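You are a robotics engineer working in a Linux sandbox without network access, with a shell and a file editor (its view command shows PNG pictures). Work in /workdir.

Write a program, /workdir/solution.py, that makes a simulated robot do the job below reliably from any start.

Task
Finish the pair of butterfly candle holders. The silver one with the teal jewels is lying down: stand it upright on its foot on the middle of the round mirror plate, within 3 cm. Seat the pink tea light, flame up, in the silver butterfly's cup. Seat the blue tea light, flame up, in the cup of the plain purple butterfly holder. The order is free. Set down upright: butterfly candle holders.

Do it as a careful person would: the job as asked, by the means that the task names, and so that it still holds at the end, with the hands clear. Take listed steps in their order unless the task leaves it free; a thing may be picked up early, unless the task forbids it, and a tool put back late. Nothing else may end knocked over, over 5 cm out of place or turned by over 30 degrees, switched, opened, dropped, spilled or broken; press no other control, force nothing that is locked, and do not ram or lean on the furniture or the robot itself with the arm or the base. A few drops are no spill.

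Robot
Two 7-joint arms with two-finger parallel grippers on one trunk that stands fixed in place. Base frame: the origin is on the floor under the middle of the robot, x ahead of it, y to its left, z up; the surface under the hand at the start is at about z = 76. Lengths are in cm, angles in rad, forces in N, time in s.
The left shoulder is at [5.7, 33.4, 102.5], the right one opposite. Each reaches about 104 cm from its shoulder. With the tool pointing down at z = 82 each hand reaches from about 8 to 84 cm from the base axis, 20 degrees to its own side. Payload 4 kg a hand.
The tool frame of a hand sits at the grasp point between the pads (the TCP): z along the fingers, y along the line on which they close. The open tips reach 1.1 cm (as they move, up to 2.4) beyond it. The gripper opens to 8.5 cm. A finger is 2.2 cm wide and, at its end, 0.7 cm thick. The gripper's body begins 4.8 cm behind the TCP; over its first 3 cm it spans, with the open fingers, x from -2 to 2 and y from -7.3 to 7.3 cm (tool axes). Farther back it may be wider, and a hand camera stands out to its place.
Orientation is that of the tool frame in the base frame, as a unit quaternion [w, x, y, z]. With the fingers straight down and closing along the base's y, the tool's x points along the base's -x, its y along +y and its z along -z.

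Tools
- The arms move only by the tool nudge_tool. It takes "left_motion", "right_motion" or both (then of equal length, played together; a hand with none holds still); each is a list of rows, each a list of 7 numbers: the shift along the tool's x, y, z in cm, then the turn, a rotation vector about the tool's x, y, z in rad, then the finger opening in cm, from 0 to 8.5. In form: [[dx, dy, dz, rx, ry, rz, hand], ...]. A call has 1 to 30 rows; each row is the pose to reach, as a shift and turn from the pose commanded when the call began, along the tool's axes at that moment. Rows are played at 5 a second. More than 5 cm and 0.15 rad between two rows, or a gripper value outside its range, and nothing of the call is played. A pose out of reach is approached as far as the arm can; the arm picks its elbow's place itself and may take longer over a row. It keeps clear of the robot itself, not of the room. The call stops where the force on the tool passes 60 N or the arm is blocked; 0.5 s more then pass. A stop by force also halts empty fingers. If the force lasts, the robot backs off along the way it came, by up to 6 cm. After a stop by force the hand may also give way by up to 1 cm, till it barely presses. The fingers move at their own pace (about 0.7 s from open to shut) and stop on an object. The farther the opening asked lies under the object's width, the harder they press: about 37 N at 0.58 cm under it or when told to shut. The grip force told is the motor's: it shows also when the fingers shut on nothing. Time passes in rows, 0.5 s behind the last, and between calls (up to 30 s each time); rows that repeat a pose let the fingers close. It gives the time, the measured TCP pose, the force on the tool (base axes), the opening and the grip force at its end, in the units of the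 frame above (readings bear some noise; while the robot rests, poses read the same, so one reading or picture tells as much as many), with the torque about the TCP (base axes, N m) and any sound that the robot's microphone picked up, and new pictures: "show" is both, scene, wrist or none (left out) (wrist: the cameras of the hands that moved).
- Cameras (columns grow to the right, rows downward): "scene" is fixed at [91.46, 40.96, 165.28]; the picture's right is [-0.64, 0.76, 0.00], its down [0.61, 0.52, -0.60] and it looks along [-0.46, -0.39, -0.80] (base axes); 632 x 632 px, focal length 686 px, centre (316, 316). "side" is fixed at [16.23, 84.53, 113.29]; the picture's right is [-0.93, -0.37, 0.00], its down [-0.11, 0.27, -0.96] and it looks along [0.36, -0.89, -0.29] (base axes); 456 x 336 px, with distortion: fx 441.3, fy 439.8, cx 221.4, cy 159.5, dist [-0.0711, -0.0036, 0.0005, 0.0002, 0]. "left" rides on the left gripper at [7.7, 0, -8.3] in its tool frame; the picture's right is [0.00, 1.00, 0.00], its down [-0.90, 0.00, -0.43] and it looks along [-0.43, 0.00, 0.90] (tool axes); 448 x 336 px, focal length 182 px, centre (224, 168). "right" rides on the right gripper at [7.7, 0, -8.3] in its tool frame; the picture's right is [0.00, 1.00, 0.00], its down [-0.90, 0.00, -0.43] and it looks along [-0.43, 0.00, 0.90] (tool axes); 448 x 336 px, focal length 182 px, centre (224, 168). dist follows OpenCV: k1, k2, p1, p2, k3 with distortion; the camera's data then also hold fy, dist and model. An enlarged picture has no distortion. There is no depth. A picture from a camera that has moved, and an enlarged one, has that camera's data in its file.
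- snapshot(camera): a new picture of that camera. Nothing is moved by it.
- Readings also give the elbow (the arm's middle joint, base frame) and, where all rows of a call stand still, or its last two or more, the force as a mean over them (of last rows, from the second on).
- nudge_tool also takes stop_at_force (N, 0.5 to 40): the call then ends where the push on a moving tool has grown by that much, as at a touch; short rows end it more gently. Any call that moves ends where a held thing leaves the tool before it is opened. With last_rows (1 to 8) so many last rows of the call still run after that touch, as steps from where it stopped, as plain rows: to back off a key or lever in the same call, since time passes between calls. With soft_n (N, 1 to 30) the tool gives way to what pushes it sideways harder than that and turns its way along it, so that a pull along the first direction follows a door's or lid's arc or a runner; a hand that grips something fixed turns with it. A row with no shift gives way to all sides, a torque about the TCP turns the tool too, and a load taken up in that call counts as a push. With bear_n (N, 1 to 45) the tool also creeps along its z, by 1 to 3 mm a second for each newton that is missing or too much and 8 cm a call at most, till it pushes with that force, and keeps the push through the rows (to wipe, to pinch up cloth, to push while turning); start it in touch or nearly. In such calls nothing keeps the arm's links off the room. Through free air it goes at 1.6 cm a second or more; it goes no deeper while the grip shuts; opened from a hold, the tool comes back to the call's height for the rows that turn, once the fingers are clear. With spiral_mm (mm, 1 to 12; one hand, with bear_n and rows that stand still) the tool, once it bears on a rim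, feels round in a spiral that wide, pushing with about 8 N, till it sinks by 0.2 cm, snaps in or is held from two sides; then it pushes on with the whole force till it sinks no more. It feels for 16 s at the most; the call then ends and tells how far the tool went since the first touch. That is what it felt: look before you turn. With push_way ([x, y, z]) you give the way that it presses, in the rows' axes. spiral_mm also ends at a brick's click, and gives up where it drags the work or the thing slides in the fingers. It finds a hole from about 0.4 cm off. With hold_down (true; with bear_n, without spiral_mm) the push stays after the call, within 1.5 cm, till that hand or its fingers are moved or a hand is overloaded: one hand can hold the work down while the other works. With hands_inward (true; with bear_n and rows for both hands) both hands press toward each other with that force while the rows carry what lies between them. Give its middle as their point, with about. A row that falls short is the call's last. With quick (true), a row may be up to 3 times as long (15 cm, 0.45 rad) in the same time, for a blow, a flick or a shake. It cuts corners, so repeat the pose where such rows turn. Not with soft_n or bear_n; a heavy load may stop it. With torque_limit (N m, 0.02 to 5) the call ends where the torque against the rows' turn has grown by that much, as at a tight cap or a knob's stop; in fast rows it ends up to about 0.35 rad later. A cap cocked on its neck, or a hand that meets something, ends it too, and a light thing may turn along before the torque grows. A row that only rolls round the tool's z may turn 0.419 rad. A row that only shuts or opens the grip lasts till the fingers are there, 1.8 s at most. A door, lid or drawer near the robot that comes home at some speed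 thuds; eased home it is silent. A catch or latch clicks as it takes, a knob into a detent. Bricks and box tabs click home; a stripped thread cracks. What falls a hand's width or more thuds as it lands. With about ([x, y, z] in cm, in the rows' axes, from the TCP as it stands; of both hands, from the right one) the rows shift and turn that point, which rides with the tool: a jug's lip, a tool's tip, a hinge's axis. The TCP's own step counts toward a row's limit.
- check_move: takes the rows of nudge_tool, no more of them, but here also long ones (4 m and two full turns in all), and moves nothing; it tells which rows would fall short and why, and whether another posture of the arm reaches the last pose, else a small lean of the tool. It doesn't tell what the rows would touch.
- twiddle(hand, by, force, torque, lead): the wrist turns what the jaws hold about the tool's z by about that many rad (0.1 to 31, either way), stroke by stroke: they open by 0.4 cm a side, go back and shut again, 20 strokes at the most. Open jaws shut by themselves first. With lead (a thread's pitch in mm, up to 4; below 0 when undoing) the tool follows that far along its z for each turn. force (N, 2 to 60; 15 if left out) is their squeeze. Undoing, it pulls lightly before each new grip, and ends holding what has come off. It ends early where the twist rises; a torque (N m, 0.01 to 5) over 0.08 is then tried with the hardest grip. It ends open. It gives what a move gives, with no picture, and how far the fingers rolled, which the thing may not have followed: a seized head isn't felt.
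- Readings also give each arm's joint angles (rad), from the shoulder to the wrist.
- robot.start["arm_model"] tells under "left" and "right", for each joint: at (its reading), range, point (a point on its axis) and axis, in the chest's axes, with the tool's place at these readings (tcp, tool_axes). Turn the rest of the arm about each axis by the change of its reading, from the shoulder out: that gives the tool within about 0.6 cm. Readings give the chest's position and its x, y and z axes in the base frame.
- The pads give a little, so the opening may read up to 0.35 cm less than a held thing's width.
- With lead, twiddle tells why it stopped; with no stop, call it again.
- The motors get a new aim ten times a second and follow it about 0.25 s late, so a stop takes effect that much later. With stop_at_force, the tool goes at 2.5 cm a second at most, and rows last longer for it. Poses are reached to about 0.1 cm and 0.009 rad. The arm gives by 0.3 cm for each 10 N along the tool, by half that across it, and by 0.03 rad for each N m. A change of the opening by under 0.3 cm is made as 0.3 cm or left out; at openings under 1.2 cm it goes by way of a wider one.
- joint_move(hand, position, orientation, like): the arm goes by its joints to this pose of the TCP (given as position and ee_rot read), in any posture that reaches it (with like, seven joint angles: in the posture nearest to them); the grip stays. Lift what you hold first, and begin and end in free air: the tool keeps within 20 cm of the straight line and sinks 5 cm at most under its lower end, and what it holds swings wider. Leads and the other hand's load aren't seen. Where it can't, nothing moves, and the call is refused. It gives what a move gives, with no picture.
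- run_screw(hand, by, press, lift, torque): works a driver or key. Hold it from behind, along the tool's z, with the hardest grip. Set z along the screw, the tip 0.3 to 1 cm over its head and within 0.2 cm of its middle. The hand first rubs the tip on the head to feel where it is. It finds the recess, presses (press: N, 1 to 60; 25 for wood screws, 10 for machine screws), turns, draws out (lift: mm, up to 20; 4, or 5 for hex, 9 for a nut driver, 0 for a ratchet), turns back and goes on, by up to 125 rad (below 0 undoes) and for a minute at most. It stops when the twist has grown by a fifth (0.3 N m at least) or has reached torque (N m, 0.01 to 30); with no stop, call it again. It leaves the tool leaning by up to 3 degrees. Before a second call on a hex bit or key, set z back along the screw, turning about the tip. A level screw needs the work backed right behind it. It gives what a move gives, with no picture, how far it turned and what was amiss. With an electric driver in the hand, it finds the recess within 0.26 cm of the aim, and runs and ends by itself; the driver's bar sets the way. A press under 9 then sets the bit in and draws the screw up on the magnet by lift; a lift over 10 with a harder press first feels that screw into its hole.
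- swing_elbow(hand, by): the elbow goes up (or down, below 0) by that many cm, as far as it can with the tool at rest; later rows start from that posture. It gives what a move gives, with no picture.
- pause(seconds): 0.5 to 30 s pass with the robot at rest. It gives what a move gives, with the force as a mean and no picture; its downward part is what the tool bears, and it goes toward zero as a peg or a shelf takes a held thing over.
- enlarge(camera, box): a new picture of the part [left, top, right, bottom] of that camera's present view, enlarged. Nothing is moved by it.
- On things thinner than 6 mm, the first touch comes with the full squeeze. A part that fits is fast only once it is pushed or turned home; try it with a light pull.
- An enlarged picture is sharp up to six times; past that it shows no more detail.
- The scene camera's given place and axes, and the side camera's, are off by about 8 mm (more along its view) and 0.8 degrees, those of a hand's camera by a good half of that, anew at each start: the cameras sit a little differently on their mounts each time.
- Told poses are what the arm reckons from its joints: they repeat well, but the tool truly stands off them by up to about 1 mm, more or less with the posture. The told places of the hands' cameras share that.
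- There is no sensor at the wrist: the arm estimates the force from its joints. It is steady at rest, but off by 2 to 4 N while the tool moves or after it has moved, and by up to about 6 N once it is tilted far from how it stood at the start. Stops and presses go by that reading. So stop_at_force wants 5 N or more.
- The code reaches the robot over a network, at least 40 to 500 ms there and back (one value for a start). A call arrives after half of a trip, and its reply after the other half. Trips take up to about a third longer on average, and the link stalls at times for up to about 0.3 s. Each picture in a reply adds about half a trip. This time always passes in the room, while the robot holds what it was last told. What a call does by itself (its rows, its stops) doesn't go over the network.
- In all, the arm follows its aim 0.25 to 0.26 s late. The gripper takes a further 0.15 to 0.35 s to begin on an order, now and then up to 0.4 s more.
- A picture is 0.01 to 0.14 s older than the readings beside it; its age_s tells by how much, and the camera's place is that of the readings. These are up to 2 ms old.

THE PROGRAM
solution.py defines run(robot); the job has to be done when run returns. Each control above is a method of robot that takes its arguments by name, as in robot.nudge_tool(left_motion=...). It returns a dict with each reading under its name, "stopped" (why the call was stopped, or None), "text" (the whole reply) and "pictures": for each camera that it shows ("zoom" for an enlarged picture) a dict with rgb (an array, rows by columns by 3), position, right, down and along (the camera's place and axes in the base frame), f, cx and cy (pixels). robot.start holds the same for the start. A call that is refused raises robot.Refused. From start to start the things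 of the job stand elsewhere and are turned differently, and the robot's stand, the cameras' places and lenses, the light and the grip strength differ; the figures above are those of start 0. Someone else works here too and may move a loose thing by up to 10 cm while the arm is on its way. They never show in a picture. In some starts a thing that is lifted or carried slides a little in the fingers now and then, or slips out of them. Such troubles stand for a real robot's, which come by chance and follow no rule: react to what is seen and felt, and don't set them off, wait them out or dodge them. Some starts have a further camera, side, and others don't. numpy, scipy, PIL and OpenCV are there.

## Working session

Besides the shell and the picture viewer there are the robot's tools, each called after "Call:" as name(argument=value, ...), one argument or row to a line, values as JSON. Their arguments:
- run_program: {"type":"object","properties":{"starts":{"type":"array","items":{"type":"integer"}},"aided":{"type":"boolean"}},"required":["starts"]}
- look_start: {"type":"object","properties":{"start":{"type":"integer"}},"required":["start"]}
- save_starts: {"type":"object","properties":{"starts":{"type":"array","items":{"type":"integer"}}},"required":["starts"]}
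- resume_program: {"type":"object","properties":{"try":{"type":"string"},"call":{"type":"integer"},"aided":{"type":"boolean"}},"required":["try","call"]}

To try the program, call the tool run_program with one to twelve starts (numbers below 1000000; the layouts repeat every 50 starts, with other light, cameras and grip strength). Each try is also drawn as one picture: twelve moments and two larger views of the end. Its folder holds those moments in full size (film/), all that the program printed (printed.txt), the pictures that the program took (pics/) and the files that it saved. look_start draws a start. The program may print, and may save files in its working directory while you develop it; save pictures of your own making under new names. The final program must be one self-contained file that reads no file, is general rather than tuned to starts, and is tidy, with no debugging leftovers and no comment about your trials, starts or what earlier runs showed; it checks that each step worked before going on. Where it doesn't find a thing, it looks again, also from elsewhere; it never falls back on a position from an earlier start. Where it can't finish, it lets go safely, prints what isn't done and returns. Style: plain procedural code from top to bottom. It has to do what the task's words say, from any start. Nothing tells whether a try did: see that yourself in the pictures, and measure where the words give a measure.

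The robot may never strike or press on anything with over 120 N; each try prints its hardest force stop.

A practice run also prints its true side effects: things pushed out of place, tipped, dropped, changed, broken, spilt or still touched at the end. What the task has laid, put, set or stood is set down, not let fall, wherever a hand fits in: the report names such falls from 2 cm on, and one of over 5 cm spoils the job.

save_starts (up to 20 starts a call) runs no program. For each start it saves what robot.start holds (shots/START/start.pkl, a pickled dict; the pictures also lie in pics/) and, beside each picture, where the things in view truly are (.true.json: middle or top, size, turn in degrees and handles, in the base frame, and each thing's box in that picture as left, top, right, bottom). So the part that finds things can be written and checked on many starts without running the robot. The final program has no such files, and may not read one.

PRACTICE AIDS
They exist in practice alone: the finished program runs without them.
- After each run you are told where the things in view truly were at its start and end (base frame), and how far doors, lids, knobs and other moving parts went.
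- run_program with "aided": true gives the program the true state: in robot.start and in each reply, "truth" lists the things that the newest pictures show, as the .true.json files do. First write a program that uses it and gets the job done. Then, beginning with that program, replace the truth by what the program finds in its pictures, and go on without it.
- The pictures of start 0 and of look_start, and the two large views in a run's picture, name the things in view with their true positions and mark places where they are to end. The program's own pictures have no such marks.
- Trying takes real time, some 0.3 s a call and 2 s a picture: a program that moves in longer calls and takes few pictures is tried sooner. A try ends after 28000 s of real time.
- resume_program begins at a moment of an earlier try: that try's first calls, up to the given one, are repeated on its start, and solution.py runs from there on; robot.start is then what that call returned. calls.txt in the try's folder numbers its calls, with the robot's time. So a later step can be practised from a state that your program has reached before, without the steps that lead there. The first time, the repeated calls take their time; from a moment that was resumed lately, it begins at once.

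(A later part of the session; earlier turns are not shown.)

View /workdir/dev/b.png

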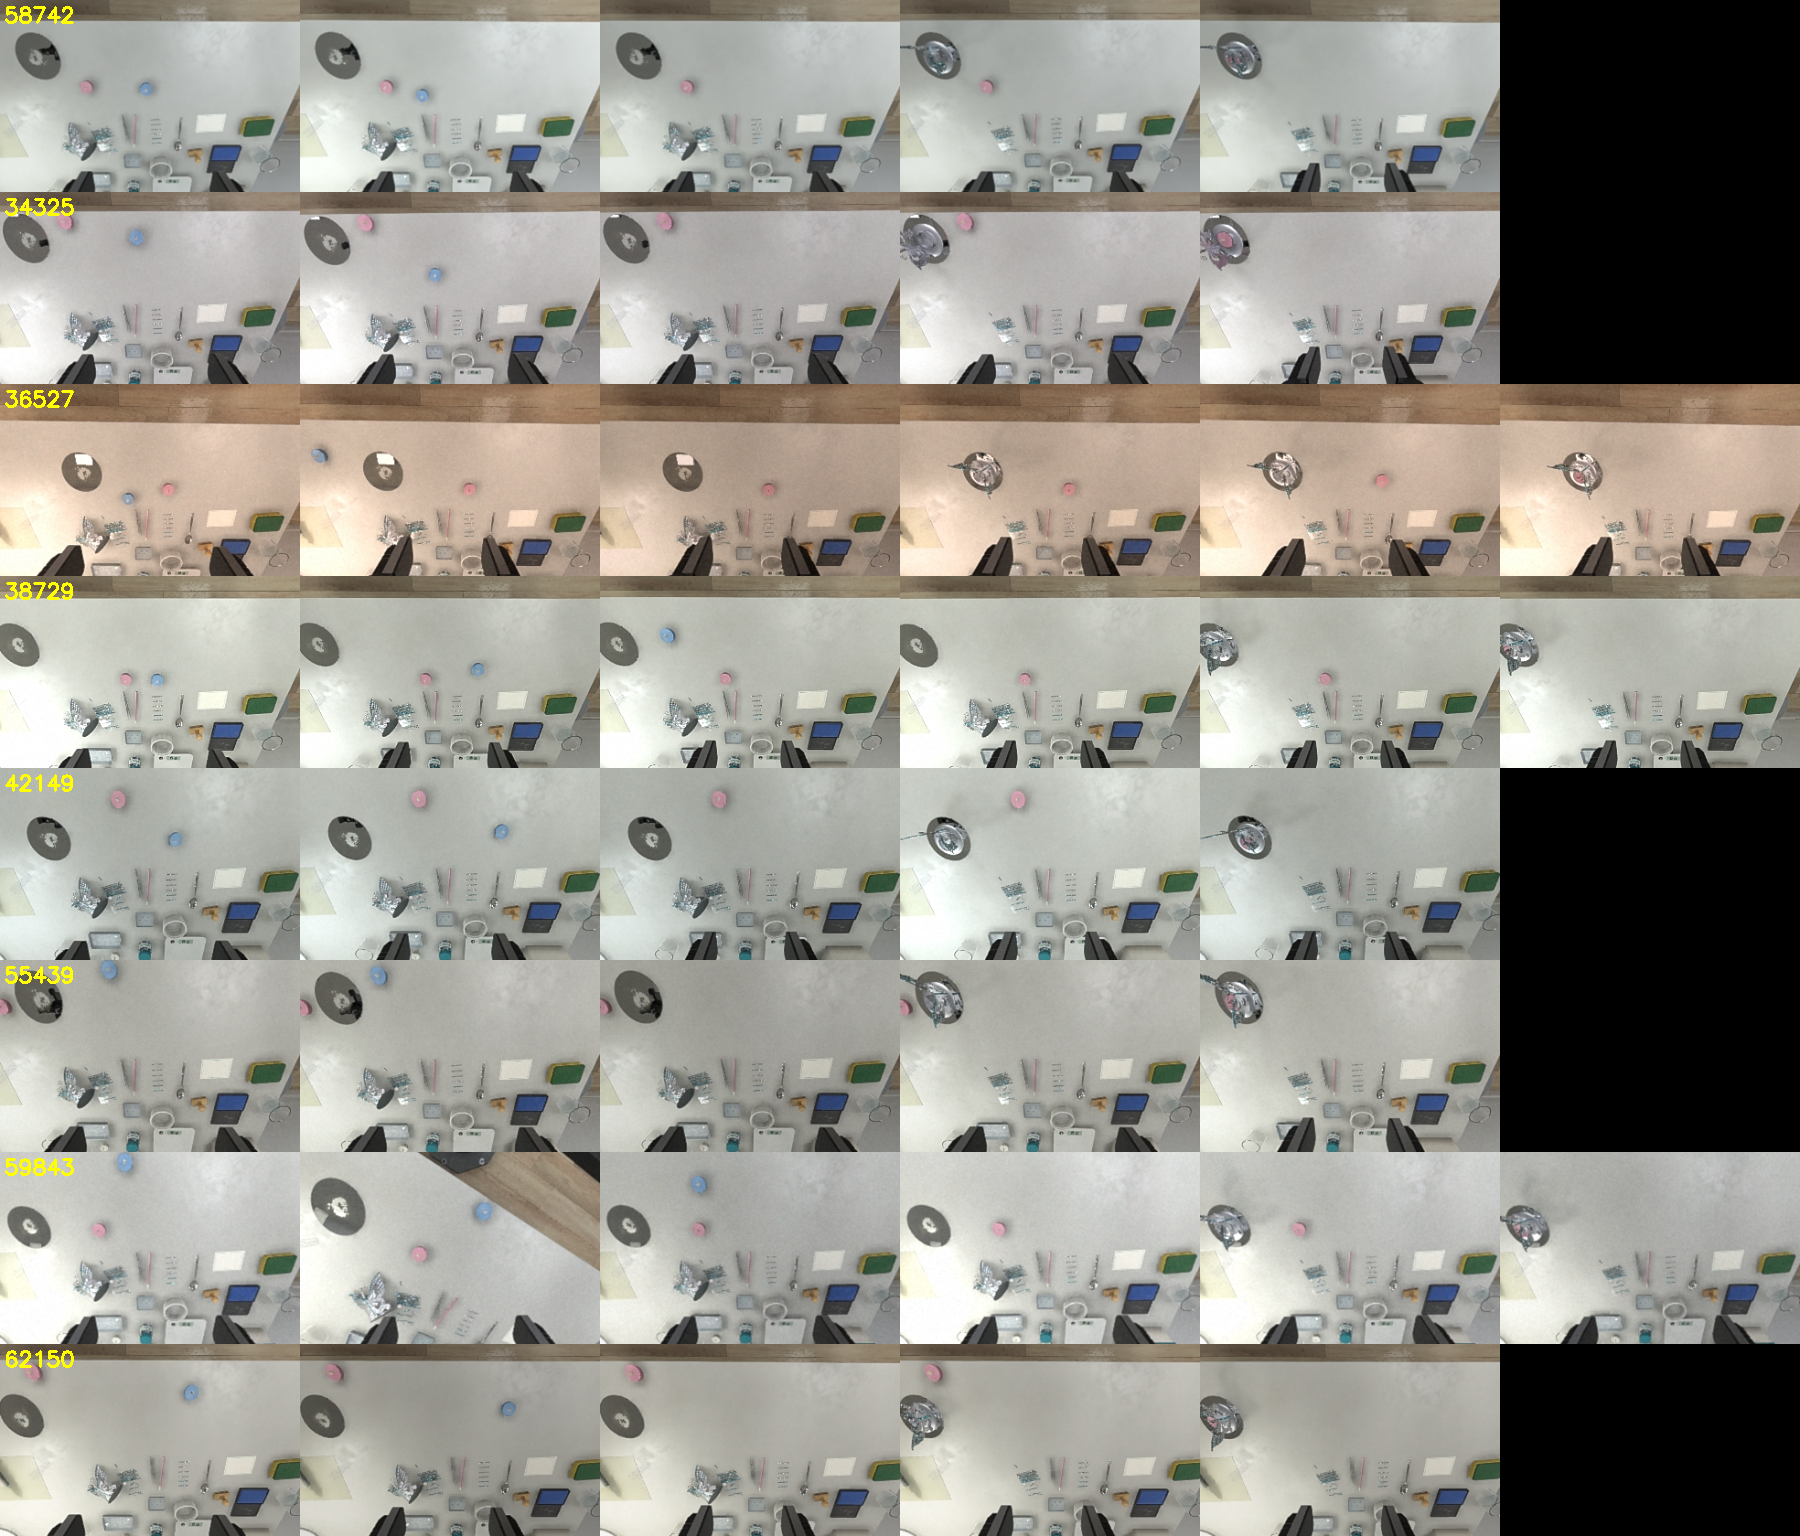

